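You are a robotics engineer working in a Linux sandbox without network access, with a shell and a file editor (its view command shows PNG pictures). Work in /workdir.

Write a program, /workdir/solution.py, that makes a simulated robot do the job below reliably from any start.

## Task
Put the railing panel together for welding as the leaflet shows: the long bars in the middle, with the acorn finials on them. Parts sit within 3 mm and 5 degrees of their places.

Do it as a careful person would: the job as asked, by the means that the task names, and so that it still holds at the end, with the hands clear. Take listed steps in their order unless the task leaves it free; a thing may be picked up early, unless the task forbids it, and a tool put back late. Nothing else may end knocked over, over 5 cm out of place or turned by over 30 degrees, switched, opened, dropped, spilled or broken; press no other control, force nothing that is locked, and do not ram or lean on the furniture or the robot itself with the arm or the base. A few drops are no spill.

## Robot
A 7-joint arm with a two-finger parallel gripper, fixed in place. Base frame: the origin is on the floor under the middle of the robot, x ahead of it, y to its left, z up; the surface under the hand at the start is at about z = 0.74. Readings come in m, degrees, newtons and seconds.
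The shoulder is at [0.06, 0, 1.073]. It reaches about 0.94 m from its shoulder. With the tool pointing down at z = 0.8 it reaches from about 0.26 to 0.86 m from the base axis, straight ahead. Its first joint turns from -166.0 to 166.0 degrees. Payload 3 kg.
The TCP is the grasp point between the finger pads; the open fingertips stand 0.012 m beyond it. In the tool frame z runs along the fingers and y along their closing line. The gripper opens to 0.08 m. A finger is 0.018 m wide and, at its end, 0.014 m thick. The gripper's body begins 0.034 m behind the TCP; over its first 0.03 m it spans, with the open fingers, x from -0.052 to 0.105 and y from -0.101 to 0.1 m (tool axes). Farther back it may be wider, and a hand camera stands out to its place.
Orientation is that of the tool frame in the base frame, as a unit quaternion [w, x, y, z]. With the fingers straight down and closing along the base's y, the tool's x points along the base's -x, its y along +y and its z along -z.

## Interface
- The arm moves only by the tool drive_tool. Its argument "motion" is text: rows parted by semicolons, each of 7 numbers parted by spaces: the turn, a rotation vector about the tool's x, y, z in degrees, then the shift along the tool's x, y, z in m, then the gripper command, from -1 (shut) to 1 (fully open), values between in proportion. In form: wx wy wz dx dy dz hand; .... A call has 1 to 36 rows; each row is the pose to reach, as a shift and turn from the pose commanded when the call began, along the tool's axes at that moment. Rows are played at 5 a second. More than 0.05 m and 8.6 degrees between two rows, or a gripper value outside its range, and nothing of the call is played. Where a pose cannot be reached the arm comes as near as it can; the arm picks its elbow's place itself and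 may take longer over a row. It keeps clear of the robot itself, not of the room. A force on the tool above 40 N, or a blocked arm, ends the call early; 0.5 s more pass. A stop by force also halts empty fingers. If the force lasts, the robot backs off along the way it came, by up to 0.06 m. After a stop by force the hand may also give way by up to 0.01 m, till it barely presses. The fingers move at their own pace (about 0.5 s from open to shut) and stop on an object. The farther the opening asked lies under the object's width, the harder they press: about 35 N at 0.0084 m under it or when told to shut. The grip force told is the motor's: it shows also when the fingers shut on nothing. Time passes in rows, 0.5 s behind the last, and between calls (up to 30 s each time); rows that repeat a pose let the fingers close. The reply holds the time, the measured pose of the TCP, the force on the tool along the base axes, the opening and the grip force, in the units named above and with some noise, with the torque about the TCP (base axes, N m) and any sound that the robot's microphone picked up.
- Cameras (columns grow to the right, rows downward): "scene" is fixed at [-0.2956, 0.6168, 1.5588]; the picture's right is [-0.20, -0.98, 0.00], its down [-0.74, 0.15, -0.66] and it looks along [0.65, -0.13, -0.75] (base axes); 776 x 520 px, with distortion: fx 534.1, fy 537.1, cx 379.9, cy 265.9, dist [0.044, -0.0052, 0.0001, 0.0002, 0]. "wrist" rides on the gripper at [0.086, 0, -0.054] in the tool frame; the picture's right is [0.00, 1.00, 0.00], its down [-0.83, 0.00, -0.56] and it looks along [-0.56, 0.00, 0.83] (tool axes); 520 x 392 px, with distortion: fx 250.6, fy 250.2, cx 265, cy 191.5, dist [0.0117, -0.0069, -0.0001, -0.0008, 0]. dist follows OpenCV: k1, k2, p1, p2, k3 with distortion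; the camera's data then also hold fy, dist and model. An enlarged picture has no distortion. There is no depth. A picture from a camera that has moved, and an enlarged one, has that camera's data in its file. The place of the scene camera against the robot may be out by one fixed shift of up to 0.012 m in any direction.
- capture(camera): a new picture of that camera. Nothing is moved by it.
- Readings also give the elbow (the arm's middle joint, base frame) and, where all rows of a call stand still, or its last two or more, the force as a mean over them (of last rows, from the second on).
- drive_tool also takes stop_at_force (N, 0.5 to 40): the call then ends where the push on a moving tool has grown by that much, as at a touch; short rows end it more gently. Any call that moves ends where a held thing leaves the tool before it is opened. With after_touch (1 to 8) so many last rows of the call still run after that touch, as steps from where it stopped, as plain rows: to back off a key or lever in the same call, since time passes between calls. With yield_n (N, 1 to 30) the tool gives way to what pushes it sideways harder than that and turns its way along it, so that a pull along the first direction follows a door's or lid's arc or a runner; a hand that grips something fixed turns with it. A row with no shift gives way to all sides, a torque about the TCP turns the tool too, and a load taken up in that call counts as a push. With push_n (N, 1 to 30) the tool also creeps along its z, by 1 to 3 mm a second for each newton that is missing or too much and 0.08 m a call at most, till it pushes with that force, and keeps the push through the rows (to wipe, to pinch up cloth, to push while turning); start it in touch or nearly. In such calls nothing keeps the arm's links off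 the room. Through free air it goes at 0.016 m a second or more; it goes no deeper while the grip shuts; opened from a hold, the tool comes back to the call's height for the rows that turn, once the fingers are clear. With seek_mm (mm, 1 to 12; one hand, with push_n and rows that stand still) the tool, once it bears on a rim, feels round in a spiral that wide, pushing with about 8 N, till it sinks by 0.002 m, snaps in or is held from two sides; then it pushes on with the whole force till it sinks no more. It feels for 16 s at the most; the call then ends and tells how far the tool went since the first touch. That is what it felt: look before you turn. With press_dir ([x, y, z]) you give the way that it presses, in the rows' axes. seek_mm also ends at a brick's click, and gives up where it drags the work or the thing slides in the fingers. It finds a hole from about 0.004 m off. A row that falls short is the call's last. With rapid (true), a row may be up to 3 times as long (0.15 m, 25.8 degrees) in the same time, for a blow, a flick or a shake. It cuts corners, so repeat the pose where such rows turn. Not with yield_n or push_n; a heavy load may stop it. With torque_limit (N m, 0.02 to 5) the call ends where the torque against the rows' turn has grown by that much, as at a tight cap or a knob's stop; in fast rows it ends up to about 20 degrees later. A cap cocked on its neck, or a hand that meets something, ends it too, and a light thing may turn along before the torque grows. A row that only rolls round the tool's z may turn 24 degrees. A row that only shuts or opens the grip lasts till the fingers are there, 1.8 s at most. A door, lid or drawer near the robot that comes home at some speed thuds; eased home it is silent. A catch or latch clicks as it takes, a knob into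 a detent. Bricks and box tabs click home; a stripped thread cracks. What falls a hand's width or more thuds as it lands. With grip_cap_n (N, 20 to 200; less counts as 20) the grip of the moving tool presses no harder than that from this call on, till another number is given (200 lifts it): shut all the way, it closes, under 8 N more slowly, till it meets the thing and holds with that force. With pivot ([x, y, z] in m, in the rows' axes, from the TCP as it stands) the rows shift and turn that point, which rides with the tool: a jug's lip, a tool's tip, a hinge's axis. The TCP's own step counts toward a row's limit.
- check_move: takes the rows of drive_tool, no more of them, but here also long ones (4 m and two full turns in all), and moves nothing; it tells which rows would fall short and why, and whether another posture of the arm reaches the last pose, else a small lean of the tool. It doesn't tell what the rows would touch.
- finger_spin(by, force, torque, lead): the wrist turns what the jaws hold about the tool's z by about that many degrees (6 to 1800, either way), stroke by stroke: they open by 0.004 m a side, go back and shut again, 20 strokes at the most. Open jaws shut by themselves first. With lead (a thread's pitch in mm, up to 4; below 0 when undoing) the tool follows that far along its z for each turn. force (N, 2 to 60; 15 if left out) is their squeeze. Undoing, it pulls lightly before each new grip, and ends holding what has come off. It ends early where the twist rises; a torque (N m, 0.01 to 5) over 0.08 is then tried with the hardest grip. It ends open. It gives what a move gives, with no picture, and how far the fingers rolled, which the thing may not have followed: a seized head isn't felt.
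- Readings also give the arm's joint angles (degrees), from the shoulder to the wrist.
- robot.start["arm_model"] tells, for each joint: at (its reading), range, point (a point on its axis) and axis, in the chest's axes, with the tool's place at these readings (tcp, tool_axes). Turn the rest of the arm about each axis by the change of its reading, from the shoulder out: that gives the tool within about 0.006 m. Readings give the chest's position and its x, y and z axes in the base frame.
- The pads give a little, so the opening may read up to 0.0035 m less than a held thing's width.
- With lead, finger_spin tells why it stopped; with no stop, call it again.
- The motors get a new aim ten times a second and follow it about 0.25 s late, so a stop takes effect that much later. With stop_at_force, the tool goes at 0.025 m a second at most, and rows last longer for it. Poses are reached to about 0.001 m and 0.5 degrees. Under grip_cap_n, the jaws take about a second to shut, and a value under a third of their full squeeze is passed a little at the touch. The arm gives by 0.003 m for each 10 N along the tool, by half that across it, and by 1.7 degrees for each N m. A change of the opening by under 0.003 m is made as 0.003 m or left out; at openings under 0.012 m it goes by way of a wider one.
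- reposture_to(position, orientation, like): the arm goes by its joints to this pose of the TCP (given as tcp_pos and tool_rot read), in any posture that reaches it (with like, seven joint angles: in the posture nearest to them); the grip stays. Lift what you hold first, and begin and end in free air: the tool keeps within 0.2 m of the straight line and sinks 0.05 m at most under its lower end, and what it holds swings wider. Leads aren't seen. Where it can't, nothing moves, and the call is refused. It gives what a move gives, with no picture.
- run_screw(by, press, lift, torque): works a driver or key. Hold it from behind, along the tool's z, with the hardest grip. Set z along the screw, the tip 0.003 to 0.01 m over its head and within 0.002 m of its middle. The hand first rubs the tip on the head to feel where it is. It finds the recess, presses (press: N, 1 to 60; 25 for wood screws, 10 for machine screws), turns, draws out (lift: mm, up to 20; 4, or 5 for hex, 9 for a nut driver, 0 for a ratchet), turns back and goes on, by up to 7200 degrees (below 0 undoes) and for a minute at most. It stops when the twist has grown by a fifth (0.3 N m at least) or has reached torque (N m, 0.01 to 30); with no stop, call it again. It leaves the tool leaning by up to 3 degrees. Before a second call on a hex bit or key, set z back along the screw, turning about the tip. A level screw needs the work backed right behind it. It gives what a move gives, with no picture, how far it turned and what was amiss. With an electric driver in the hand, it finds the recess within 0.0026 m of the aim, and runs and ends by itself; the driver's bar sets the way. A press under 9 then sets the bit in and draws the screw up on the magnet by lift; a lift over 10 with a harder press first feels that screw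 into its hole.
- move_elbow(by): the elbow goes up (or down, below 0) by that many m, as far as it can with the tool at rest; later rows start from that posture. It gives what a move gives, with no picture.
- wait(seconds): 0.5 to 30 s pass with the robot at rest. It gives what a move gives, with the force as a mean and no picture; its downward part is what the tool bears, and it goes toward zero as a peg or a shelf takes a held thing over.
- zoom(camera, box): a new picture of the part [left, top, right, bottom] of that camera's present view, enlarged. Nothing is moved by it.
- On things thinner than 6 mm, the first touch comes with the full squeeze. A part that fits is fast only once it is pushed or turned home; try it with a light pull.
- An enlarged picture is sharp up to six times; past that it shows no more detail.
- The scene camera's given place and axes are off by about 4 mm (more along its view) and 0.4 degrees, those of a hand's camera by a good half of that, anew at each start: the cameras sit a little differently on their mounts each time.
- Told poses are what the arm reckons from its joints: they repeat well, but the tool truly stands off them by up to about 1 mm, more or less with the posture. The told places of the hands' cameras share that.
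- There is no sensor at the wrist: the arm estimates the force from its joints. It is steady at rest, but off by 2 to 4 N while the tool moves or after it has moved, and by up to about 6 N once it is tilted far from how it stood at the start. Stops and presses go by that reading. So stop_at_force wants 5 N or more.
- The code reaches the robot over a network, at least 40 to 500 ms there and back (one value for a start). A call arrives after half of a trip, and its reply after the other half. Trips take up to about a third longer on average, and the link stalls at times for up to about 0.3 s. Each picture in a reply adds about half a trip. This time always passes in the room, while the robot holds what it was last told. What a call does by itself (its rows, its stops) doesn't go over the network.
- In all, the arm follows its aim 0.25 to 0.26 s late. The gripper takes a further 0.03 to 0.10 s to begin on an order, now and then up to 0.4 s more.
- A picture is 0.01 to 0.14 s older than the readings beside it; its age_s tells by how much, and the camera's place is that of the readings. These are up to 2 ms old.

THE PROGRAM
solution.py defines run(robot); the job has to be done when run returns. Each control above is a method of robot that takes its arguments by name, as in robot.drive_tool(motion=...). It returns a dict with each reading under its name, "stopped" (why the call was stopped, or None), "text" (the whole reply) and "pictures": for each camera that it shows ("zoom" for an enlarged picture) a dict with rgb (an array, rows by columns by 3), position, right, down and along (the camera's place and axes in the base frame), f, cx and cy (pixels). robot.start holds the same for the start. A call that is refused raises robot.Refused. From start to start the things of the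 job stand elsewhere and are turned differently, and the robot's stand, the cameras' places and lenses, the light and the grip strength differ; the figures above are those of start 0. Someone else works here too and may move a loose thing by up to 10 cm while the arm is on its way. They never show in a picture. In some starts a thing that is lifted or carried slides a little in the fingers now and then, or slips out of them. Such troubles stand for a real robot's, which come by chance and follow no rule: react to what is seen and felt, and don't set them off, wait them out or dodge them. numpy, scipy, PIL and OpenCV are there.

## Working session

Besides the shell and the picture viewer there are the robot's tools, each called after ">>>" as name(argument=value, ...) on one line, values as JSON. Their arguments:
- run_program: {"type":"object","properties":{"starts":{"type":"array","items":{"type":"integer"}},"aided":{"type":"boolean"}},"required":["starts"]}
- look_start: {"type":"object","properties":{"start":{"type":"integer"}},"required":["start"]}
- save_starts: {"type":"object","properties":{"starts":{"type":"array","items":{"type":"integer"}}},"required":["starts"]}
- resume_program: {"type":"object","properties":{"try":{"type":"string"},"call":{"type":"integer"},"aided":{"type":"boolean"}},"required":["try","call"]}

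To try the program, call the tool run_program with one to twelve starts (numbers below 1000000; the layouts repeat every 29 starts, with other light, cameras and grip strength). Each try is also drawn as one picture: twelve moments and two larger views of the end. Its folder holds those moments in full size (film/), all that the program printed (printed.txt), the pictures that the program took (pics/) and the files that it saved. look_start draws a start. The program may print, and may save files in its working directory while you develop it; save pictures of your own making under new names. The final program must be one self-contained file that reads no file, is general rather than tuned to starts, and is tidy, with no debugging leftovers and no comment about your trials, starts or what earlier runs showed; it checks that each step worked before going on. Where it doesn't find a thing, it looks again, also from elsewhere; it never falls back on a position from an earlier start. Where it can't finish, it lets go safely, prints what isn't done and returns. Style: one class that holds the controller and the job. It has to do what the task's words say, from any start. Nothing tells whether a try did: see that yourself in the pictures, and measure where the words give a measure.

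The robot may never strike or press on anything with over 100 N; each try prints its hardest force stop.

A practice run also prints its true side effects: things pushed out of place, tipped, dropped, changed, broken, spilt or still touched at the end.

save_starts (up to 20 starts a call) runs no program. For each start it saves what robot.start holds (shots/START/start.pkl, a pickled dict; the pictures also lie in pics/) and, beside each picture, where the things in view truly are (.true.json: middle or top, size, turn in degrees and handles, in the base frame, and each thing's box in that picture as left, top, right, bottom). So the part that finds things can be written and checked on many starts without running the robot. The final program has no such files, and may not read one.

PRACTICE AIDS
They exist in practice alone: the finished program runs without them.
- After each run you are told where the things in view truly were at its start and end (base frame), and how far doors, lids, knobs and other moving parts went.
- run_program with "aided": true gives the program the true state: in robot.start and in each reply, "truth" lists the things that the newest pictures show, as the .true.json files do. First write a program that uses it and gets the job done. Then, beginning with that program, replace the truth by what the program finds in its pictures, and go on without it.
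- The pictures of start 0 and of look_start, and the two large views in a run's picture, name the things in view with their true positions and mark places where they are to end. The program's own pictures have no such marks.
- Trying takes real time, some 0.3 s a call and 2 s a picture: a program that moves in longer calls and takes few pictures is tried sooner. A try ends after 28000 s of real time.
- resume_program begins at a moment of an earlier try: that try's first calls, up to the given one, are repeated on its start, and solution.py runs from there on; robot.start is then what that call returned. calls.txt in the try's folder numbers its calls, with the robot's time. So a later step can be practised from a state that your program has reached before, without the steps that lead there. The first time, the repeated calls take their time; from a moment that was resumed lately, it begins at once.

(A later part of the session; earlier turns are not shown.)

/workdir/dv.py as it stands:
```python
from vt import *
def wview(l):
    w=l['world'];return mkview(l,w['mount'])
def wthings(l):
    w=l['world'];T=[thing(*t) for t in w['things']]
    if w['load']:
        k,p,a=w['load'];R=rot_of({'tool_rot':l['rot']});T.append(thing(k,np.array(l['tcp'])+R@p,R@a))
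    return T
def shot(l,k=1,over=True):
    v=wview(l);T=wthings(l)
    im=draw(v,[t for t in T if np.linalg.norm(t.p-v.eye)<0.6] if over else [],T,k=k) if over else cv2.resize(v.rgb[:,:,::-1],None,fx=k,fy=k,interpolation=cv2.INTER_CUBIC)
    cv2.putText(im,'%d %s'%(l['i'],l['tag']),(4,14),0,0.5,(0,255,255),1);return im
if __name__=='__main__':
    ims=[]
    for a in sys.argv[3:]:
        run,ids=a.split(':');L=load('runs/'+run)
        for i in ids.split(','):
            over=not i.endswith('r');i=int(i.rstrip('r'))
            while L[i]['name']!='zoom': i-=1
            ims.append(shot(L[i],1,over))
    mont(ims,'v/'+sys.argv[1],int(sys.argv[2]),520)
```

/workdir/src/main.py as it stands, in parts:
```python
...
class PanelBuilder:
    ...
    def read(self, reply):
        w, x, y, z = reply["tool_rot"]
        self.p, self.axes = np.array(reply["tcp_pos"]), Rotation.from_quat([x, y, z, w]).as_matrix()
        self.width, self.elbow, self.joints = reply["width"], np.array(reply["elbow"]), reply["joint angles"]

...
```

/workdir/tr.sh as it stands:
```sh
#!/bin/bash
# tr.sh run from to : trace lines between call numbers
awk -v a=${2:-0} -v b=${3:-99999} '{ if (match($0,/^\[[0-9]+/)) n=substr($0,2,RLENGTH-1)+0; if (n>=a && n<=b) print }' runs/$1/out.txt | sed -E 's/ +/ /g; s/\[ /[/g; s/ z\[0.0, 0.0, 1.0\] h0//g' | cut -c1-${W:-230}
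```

View /workdir/v/a.png

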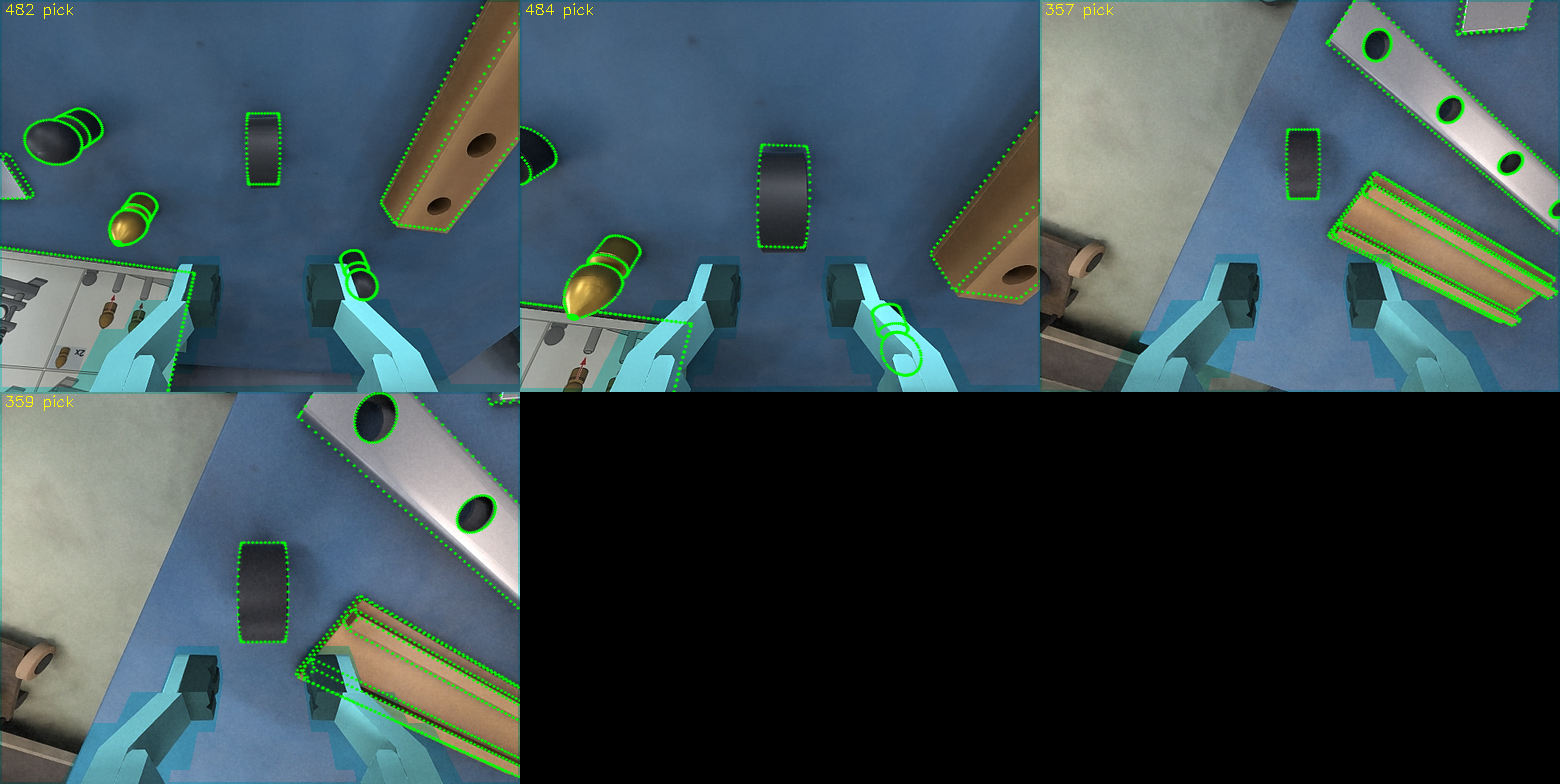

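```bash
cd /workdir && python - <<'E'
import re,glob,numpy as np,collections
H=collections.Counter()
for f in sorted(glob.glob('runs/009_*/out.txt')+glob.glob('runs/01[01]_*/out.txt')):
    cur=None;lines=open(f).read().split('\n')
    for k,l in enumerate(lines):
        m=re.search(r'\] pick (.*?) \[.*grip \[(.*?)\]',l)
        if m: cur=(m.group(1),' '.join(m.group(2).replace('-0.','0.').split()))
        if ' gripped ' in l and cur: H[cur,'ok']+=1
        if 'slipped' in l and cur and not any('DROP' in x for x in lines[k-2:k]): H[cur,'lift' if 'feel' in lines[k-1] else 'carry']+=1
        m=re.search(r'load \[(.*?)\] \[(.*?)\] (.*)',l)
        if m:
            a,b=[np.array(x.split(),float) for x in m.groups()[:2]]
            if (np.abs(a).max()>1.8 or np.abs(b).max()>2.5) : print(f[5:16],l.split(']')[0],cur,a,b,m.group(3))
for c in sorted({k[0] for k in H}): print(c,H[c,'ok'],H[c,'lift'],H[c,'carry'])
E
```

```text
009_start0/ [84 176s ('long bar', '0. 0. 76.') [-2.5  0.6  0.8] [-0.1  0.6  0. ] 0.81
009_start0/ [103 211s ('long bar', '0. 0. 76.') [-2.4 -0.1  2.2] [-0.   0.5  0. ] 0.82
009_start0/ [143 282s ('short bar', '0. 0. 62.') [-1.9  0.4  1.9] [-0.   0.4  0. ] 0.78
009_start0/ [326 642s ('rail', '-33. 0. 10.') [-1.   0.1  4.5] [-0.  -4.9 -0. ] 0.75
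009_start0/ [431 859s ('rail', '0. 0. 10.') [-3.  -0.2 -2.2] [-0.3  1.7  0.2] 0.83
009_start1/ [86 190s ('long bar', '0. 0. 76.') [-2.9  0.9  2.5] [-0.2  0.5  0. ] 0.8
009_start1/ [105 224s ('long bar', '0. 0. 76.') [-4.5  0.4  2.7] [-0.   0.6  0. ] 0.85
009_start1/ [157 325s ('short bar', '0. 0. 62.') [-2.4  0.2  1.9] [-0.1  1.1 -0. ] 0.71
009_start1/ [178 362s ('short bar', '0. 0. 62.') [-2.1  0.3  2.4] [-0.1  1.  -0. ] 0.74
009_start1/ [321 629s ('ring', '-13. -29.5 0.') [-1.4  0.8  2. ] [-0.   0.1  0. ] 0.91
009_start1/ [546 1332s ('rail', '0. 0. 10.') [-3.9  0.2  7.7] [-0.1  0.3  0.1] 0.76
009_start2/ [106 194s ('long bar', '0. 0. 76.') [-3.5 -0.1  2. ] [-0.3  0.3 -0. ] 0.77
009_start2/ [125 221s ('long bar', '0. 0. 76.') [-2.8  0.1  2.2] [-0.3  0.3 -0. ] 0.76
009_start2/ [145 249s ('short bar', '0. 0. 62.') [-3.2  0.4  2.4] [-0.4  0.7 -0. ] 0.75
009_start3/ [84 176s ('long bar', '0. 0. 76.') [-2.9 -0.6  2.9] [0.1 0.6 0. ] 0.8
009_start3/ [104 214s ('long bar', '0. 0. 76.') [-2.9 -0.1  3.8] [-0.1  0.7 -0. ] 0.82
009_start3/ [124 254s ('short bar', '0. 0. 62.') [-2.5  0.2  2.7] [-0.2  0.5  0. ] 0.84
009_start3/ [144 291s ('short bar', '0. 0. 62.') [-2.8  0.2  2.8] [-0.   0.9 -0. ] 0.83
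009_start3/ [328 661s ('rail', '0. 0. 10.') [-1.1  0.3  2.8] [-0.  -0.5  0. ] 0.82
009_start4/ [84 178s ('long bar', '0. 0. 76.') [-3.5 -0.5  3.7] [-0.1  1.3 -0. ] 0.81
009_start4/ [104 216s ('long bar', '0. 0. 76.') [-2.7 -0.7  3.1] [-0.1  0.9 -0. ] 0.81
009_start4/ [124 257s ('short bar', '0. 0. 62.') [-2.5 -0.6  2.6] [-0.   0.7 -0. ] 0.77
009_start4/ [144 295s ('short bar', '0. 0. 62.') [-2.5 -0.1  2.2] [-0.1  1.   0. ] 0.79
009_start4/ [165 333s ('sleeve', '0. 0. 4.') [ 2.1 -0.  -0.5] [-0.1 -0.1 -0. ] 0.72
009_start5/ [85 170s ('long bar', '0. 0. 76.') [-2.3  0.3  0.4] [-0.2  0.2  0. ] 0.85
010_start29 [97 193s ('long bar', '0. 0. 76.') [-2.2  0.3  0.7] [-0.   0.3 -0. ] True 0.78
010_start29 [241 506s ('short bar', '11.3 0. 68.5') [-17.1  -0.5  20.9] [  0.2 -20.4  -0. ] True 0.74
010_start29 [273 575s ('short bar', '11.3 0. 68.5') [-3.8 -0.1  3.5] [-0.3 -1.5  0. ] True 0.89
010_start29 [278 587s ('short bar', '11.3 0. 68.5') [-5.5 -0.   3.2] [ 0.  -0.8 -0. ] True 0.67
010_start29 [365 779s ('short bar', '11.3 0. 68.5') [-3.8 -0.3  1.5] [-0.4  0.5  0.1] True 0.82
010_start29 [414 882s ('short bar', '11.3 0. 68.5') [-4.2 -0.1  1.7] [-0.1  1.2  0. ] True 0.81
010_start29 [419 894s ('short bar', '11.3 0. 68.5') [-4.   0.1 -2.2] [-0.2  5.3  0. ] True 0.68
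010_start29 [486 1043s ('short bar', '9.2 0. 71.2') [-2.1  0.5  1.8] [-0.4  0.   0. ] True 0.85
010_start29 [490 1055s ('short bar', '9.2 0. 71.2') [-4.2 -0.   3.6] [-0.3 -3.8  0. ] True 0.72
010_start30 [97 191s ('long bar', '0. 0. 76.') [-2.5  0.2  0.5] [-0.3  0.7 -0. ] True 0.86
010_start30 [118 225s ('long bar', '0. 0. 76.') [-3.1  0.2  1.2] [-0.1  0.7 -0. ] True 0.86
010_start30 [210 400s ('short bar', '9.2 0. 71.2') [-2.9 -0.   1. ] [-0.1  2.4  0. ] True 0.79
010_start30 [216 407s ('short bar', '9.2 0. 71.2') [ 2.8  0.  -0.9] [-0.  -2.3 -0. ] True 0.87
010_start31 [112 210s ('long bar', '0. 0. 76.') [-2.4  0.5  1.8] [-0.1  0.4  0. ] True 0.78
010_start31 [162 299s ('long bar', '-7. 0. 0.') [ 2.1  0.3 -0.6] [ 0.  -0.5 -0.1] True 0.89
010_start31 [178 323s ('long bar', '9.2 0. 85.2') [-12.2   0.3  10. ] [ -0.3 -12.5   0. ] True 0.81
010_start31 [233 432s ('short bar', '0. 0. 62.') [-3.3  0.4  2.1] [-0.3  0.5  0. ] True 0.78
010_start31 [258 470s ('short bar', '11.3 0. 68.5') [-2.8  0.1  2.2] [-0.2 -0.5  0. ] True 0.81
010_start31 [408 743s ('short bar', '9.2 0. 71.2') [-2.3  0.6  1. ] [-0.  0. -0.] True 0.79
010_start31 [484 888s ('short bar', '9.2 0. 71.2') [-2.4  0.2  1.7] [-0.1  0.1  0. ] True 0.76
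010_start31 [518 952s ('short bar', '9.2 0. 71.2') [-2.1  0.6  1.5] [-0.2 -0.9  0. ] True 0.79
010_start32 [92 209s ('long bar', '0. 0. 76.') [-3.   0.3  3.1] [-0.1  0.4  0. ] True 0.81
010_start32 [111 248s ('long bar', '0. 0. 76.') [-3.4  0.5  3.4] [-0.4  0.7 -0. ] True 0.83
010_start32 [297 1210s ('short bar', '0. 0. 62.') [-2.7  0.5  1.5] [-0.4  0.4 -0. ] True 0.84
010_start32 [963 3986s ('ring', '13. -29. 0.') [-1.9 -0.3  2.1] [-0.3  0.   0. ] True 0.89
010_start33 [98 200s ('long bar', '0. 0. 76.') [-2.1  0.  -0.1] [-0.1 -0.  -0. ] True 0.78
010_start33 [118 238s ('long bar', '0. 0. 76.') [-2.1  0.5  2.2] [-0.2  0.6 -0. ] True 0.79
010_start33 [188 376s ('short bar', '0. 0. 62.') [-2.5 -0.2  2.2] [0.2 0.5 0. ] True 0.79
010_start33 [645 1779s ('ring', '-13. -29.5 0.') [-0.1  0.2  1. ] [-0.  5.  0.] True 0.77
010_start34 [111 212s ('long bar', '0. 0. 76.') [-2.5 -0.2  1.3] [-0.1  0.5 -0. ] True 0.8
010_start34 [132 251s ('short bar', '0. 0. 62.') [-2.   0.2  0.4] [-0.1  0.1  0. ] True 0.78
010_start34 [290 530s ('rail', '0. 0. 6.5') [ 0.3 -0.2  4.5] [ 0.  -0.1 -0.1] True 0.91
010_start34 [359 688s ('ring', '13. -29. 0.') [-2.   0.1  2.1] [-0.2 -0.  -0. ] True 0.8
010_start34 [379 730s ('ring', '-13. -29.5 0.') [-0.2  0.1  2.3] [-0.3  0.4  0. ] True 0.93
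010_start34 [422 806s ('ball finial', '0. 0. -5.5') [ 0.5 -0.4  3.6] [-0.6 -2.  -0. ] True 0.82
010_start35 [194 408s ('long bar', '0. 0. 76.') [-1.9 -0.5  1.8] [ 0.1  0.7 -0. ] True 0.79
010_start36 [96 193s ('long bar', '0. 0. 76.') [-2.2  0.1  0.9] [-0.2 -0.   0. ] True 0.78
010_start36 [204 401s ('short bar', '11.3 0. 68.5') [-3.5 -0.6  4.9] [ 0.  -2.5  0. ] True 0.81
010_start36 [216 412s ('short bar', '11.3 0. 68.5') [-2.6  0.4  0.8] [-0.4  0.3  0. ] True 0.78
010_start36 [374 718s ('sleeve', '4.9 0. 8.9') [ 2.  -0.2 -0.1] [ 0.2  0.7 -0. ] True 0.82
011_start37 [104 195s ('rail', '33. 0. 7.2') [-0.4  0.   2.3] [ 0.1  1.1 -0. ] True 0.89
011_start37 [178 308s ('short bar', '0. 0. 62.') [-2.6  0.1  1.4] [-0.1  1.1 -0. ] True 0.76
011_start37 [566 1104s ('rail', '-33. 0. 10.') [0.2 0.3 3. ] [ 0.  -3.9 -0. ] True 0.81
011_start37 [607 1168s ('ball finial', '0. 0. -5.5') [-2.7  0.1  1.6] [ 0.   3.2 -0. ] True 0.75
011_start38 [99 223s ('long bar', '0. 0. 76.') [-2.5 -0.2  1.1] [-0.1  0.5 -0. ] True 0.83
011_start38 [157 327s ('short bar', '0. 0. 62.') [-1.9  0.2  1. ] [-0.2  0.4  0. ] True 0.79
011_start38 [277 586s ('rail', '0. 0. 7.2') [ 0.1 -0.4  2.3] [ 0.  -0.2  0.2] True 0.81
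011_start38 [280 592s ('rail', '0. 0. 7.2') [-3.5  0.1 -1.5] [-0.  -3.9  0.1] True 0.74
011_start38 [285 603s ('rail', '0. 0. 7.2') [3.5 0.2 1.9] [ 0.3  4.  -0.1] True 0.76
011_start39 [136 285s ('short bar', '0. 0. 62.') [-1.9 -0.   1.2] [-0.   0.6 -0. ] True 0.81
011_start39 [157 323s ('short bar', '0. 0. 62.') [-2.9 -0.2  1.8] [ 0.   1.5 -0. ] True 0.73
011_start39 [277 579s ('rail', '-33. 0. 10.') [-1.1 -0.3  2. ] [ 0.3 -2.5 -0.1] True 0.73
011_start39 [315 649s ('ring', '-13. -29.5 0.') [-0.8  0.   3. ] [ 0.5  0.1 -0. ] True 0.77
011_start39 [363 760s ('ring', '-13. -29.5 0.') [ 0.4 -0.2  1.9] [ 1.2  0.4 -0.1] True 0.76
011_start40 [230 510s ('long bar', '0. 0. 76.') [-2.2  0.5  2.4] [-0.2  0.8  0. ] True 0.84
011_start40 [277 599s ('short bar', '0. 0. 62.') [-2.4  0.4  0.5] [-0.3  0.7  0. ] True 0.86
011_start42 [137 282s ('short bar', '0. 0. 62.') [-1.6  0.1  2.1] [0. 1. 0.] True 0.83
011_start43 [152 299s ('short bar', '0. 0. 62.') [-1.9  0.2  1.2] [0.  0.8 0. ] True 0.85
011_start43 [177 347s ('short bar', '0. 0. 62.') [-2.1  0.2  0.9] [-0.1  0.4  0. ] True 0.82
011_start43 [302 584s ('rail', '0. 0. 7.2') [-1.3  0.   4.2] [-0.1 -0.8  0.1] True 0.78
011_start43 [420 824s ('rail', '-33. 0. 10.') [-2.6 -0.   6.1] [ 0.3 -5.3 -0.1] True 0.76
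011_start43 [433 847s ('rail', '-33. 0. 10.') [ 0.9 -0.2 -1.9] [ 0.4  2.3 -0.1] True 0.7
011_start43 [441 860s ('rail', '-33. 0. 10.') [-0.4  0.4  0.5] [-0.1 -3.3  0. ] True 0.66
011_start43 [444 866s ('rail', '-33. 0. 10.') [-2.4 -0.1  2.6] [ 0.  -1.5 -0. ] True 0.79
011_start43 [505 974s ('acorn finial', '0. 0. -6.5') [-0.6  0.3  4.1] [ 0.6 -0.8 -0. ] True 0.77
011_start43 [526 1014s ('acorn finial', '0. 0. -6.5') [-2.6 -0.   8.9] [3.4 1.  0.1] True 0.86
('acorn finial', '0. 0. -6.5') 13 0 1
('acorn finial', '4.9 0. -1.6') 1 0 0
('ball finial', '0. 0. -2.5') 1 0 0
('ball finial', '0. 0. -5.5') 15 0 1
('long bar', '-7. 0. 0.') 1 0 0
('long bar', '0. 0. 76.') 40 0 0
('long bar', '9.2 0. 85.2') 1 0 0
('rail', '-33. 0. 10.') 6 0 0
('rail', '-33. 0. 7.2') 1 0 0
('rail', '0. 0. 10.') 16 3 3
('rail', '0. 0. 6.5') 11 0 0
('rail', '0. 0. 7.2') 6 0 0
('rail', '33. 0. 10.') 2 0 0
('rail', '33. 0. 7.2') 2 0 0
('ring', '-13. -29.5 0.') 42 2 0
('ring', '-3. 0. 13.') 2 0 1
('ring', '0. -30. 0.') 3 0 0
('ring', '13. -29. 0.') 4 0 0
('ring', '6.9 0. 4.') 1 0 0
('short bar', '-7. 0. 0.') 2 0 0
('short bar', '0. 0. 62.') 39 2 0
('short bar', '11.3 0. 68.5') 6 0 0
('short bar', '9.2 0. 71.2') 9 0 0
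('sleeve', '-2.1 0. 6.1') 9 0 0
('sleeve', '-4.9 0. 8.9') 15 0 0
('sleeve', '-7. 0. 4.') 1 0 0
('sleeve', '0. 0. 4.') 39 1 1
('sleeve', '0. 0. 7.') 2 0 0
('sleeve', '0.8 0. 6.9') 2 1 0
('sleeve', '4.9 0. 8.9') 3 0 0
('sleeve', '6.1 0. 7.5') 1 0 0
```

```bash
cd /workdir && W=220 ./tr.sh 011_start39 0 95 | tail -16; W=220 ./tr.sh 011_start39 320 356; W=220 ./tr.sh 011_start39 455 530
```

```text
[50 113s] study [237. 702. 755.] ['acorn finial [238.8 702.1 764.5]'] [0.8]
[54 120s] study [99. 564. 755.] ['sleeve [102.8 564. 752.5]'] [0.74]
[58 126s] study [0. 567. 755.] ['sleeve [2.1 567.4 752.5]'] [0.78]
[62 134s] study [168. 540. 755.] ['sleeve [167.9 540.8 752.5]'] [0.75]
[66 141s] study [216. 513. 755.] ['sleeve [216.6 513.2 752.5]'] [0.76]
[70 148s] study [345. 681. 755.] ['acorn finial [343.9 677.7 764.5]'] [0.77]
[74 159s] study [495. 195. 755.] ['unknown [486. 168. 755.]', 'unknown [495. 195. 755.]'] [0.28, 0.5]
[78 174s] study [456. 144. 755.] ['unknown [453. 144. 755.]'] [0.41]
[82 182s] study [756. 315. 755.] ['ring [759.6 320.4 764. ] z[0.49, 0.87, 0.0] h61'] [0.79]
[86 190s] study [780. 333. 755.] [] []
[86 190s] survey cpu 36 missing {'ring': 2} ['leaflet', 'tray', 'rack', 'unknown', 'unknown', 'unknown'] base [455.5 326.9 740.5] z[0.0, 0.0, 1.0] h47
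 short 92 665; long 128 700; short 163 736; long 198 771; rail 856 209; rail 628 307; ball 497 524; ball 386 603; acorn 239 702; sleev 103 564; sleev 2 567; sleev 168 541; sleev 217 513; acorn 344 678; ring 760 320
[86 190s] ===== long bar -0.033
[86 190s] pick long bar [127.6 700.4 834. ] att [0. 0. -0.] grip [0. 0. 76.] rel [166.8 0. -0. ] 0.012 0
[92 205s] feel True [0.1 0.6 -0.1] [-1.9, -0.2, 0.6]
[94 208s] gripped 0.0159 [0.66, 0.66, 0.74, 0.74]
[323 668s] misfit ring 0.3 [0.62, 0.63] [0.8 0.2 0.2] [-0. -0. 0.1]
[323 668s] ===== ring -0.066
Setback: no ring is to be seen.
[342 715s] study [462. 150. 755.] ['ring [457.3 144.8 764. ] z[-0.48, 0.88, 0.0] h118'] [0.81]
[346 723s] study [492. 195. 755.] ['ring [494.4 194.5 764. ] z[0.81, 0.59, 0.0] h36'] [0.83]
[350 734s] study [483. 168. 755.] [] []
[350 734s] survey cpu 103 missing {} ['leaflet', 'tray', 'rack'] base [455.6 327. 740.1] z[0.0, 0.0, 1.0] h47
 rail 856 209; ball 497 524; ball 386 603; acorn 239 702; acorn 344 678; ring 457 145; ring 494 195
[350 734s] ===== ring -0.066
[350 734s] pick ring [457.3 144.8 764. ] z[-0.48, 0.88, 0.0] h118 att [208.4 10. -0. ] grip [-13. -29.5 0. ] rel [46.8 5. -0. ] 0.003 0.003
[356 746s] feel True [0. -0.2 -0.1] [-1.8, -1.5, -0.5]
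[460 954s] feel True [0.4 -0.2 0.1] [-2.3, -0.8, -0.9]
[462 957s] gripped 0.0237 [0.89, 0.89, 0.9, 0.9]
[466 964s] load [-0.8 -0.5 0.5] [0. -0.7 0. ] True 0.72
[466 964s] base [-2. 3.4 0.4] -0.56 tips [1.4 -3.6 0. ] [0.51, 0.72, 0.58]
[469 969s] load [0.7 0.6 -0.4] [0.3 -0.7 -0. ] True 0.75
[469 969s] base [-1.2 0.7 0.2] -0.02 tips [2.8 -4.2 0. ] [0.65, 0.68]
[469 969s] release [1.2 1.4 -0.3] 0.012 0
[471 976s] feel False [0.4 0.7 2.1] [-3.2, 0.0, 0.2]
[477 985s] misfit acorn finial inf [0.19, 0.22] [-2.6 -1.6 0.2] [1. -0.4 -0. ]
Setback: the acorn finial is not seen at its place.
[495 1026s] misfit acorn finial 0.48 [0.84, 0.84] [0.1 -1.2 0.8] [0.1 -0. -0. ]
[495 1026s] survey cpu 139 missing {} ['leaflet', 'tray', 'rack'] base [455.1 327.5 740.1] z[0.0, 0.0, 1.0] h46
 acorn 344 678
[495 1026s] ===== acorn finial 0.033
[495 1026s] withdraw [1.9, -6.1, 57.8, 121.8, -17.6, 67.6, -69.3]
[497 1032s] pick acorn finial [343.9 677.7 764.5] att [0. 0. -0.] grip [-0. -0. -6.5] rel [181.3 0. -0. ] 0.012 0
[503 1044s] feel True [0.7 0.3 -0.1] [-2.3, -0.7, -0.2]
[505 1046s] gripped 0.0237 [0.89, 0.89, 0.92, 0.92]
[510 1054s] load [-0.7 -0.2 -0.3] [0.3 -1.6 -0. ] True 0.74
[510 1054s] base [0.8 -0.6 -0.4] 0.17 tips [-1. -0. 0.] [0.81, 0.69]
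[510 1054s] release [1.4 1.6 -0.3] 0.012 0
[512 1060s] feel True [0.4 0.4 2.9] [-3.6, 0.5, 3.9]
[518 1070s] misfit acorn finial 0.46 [0.82, 0.82] [0.1 0.6 1.2] [0. 0.1 -0. ]
[520 1074s] withdraw [18.8, 9.1, 43.9, 104.8, -28.2, 77.2, -65.3]
[521 1076s] thuds []
[521 1076s] end real 1154 cpu 143
```

```bash
cd /workdir && python dv.py a.png 4 011_start39:72r,74r,76r,78r,465,468,475,477
```

```text
(no output)
```

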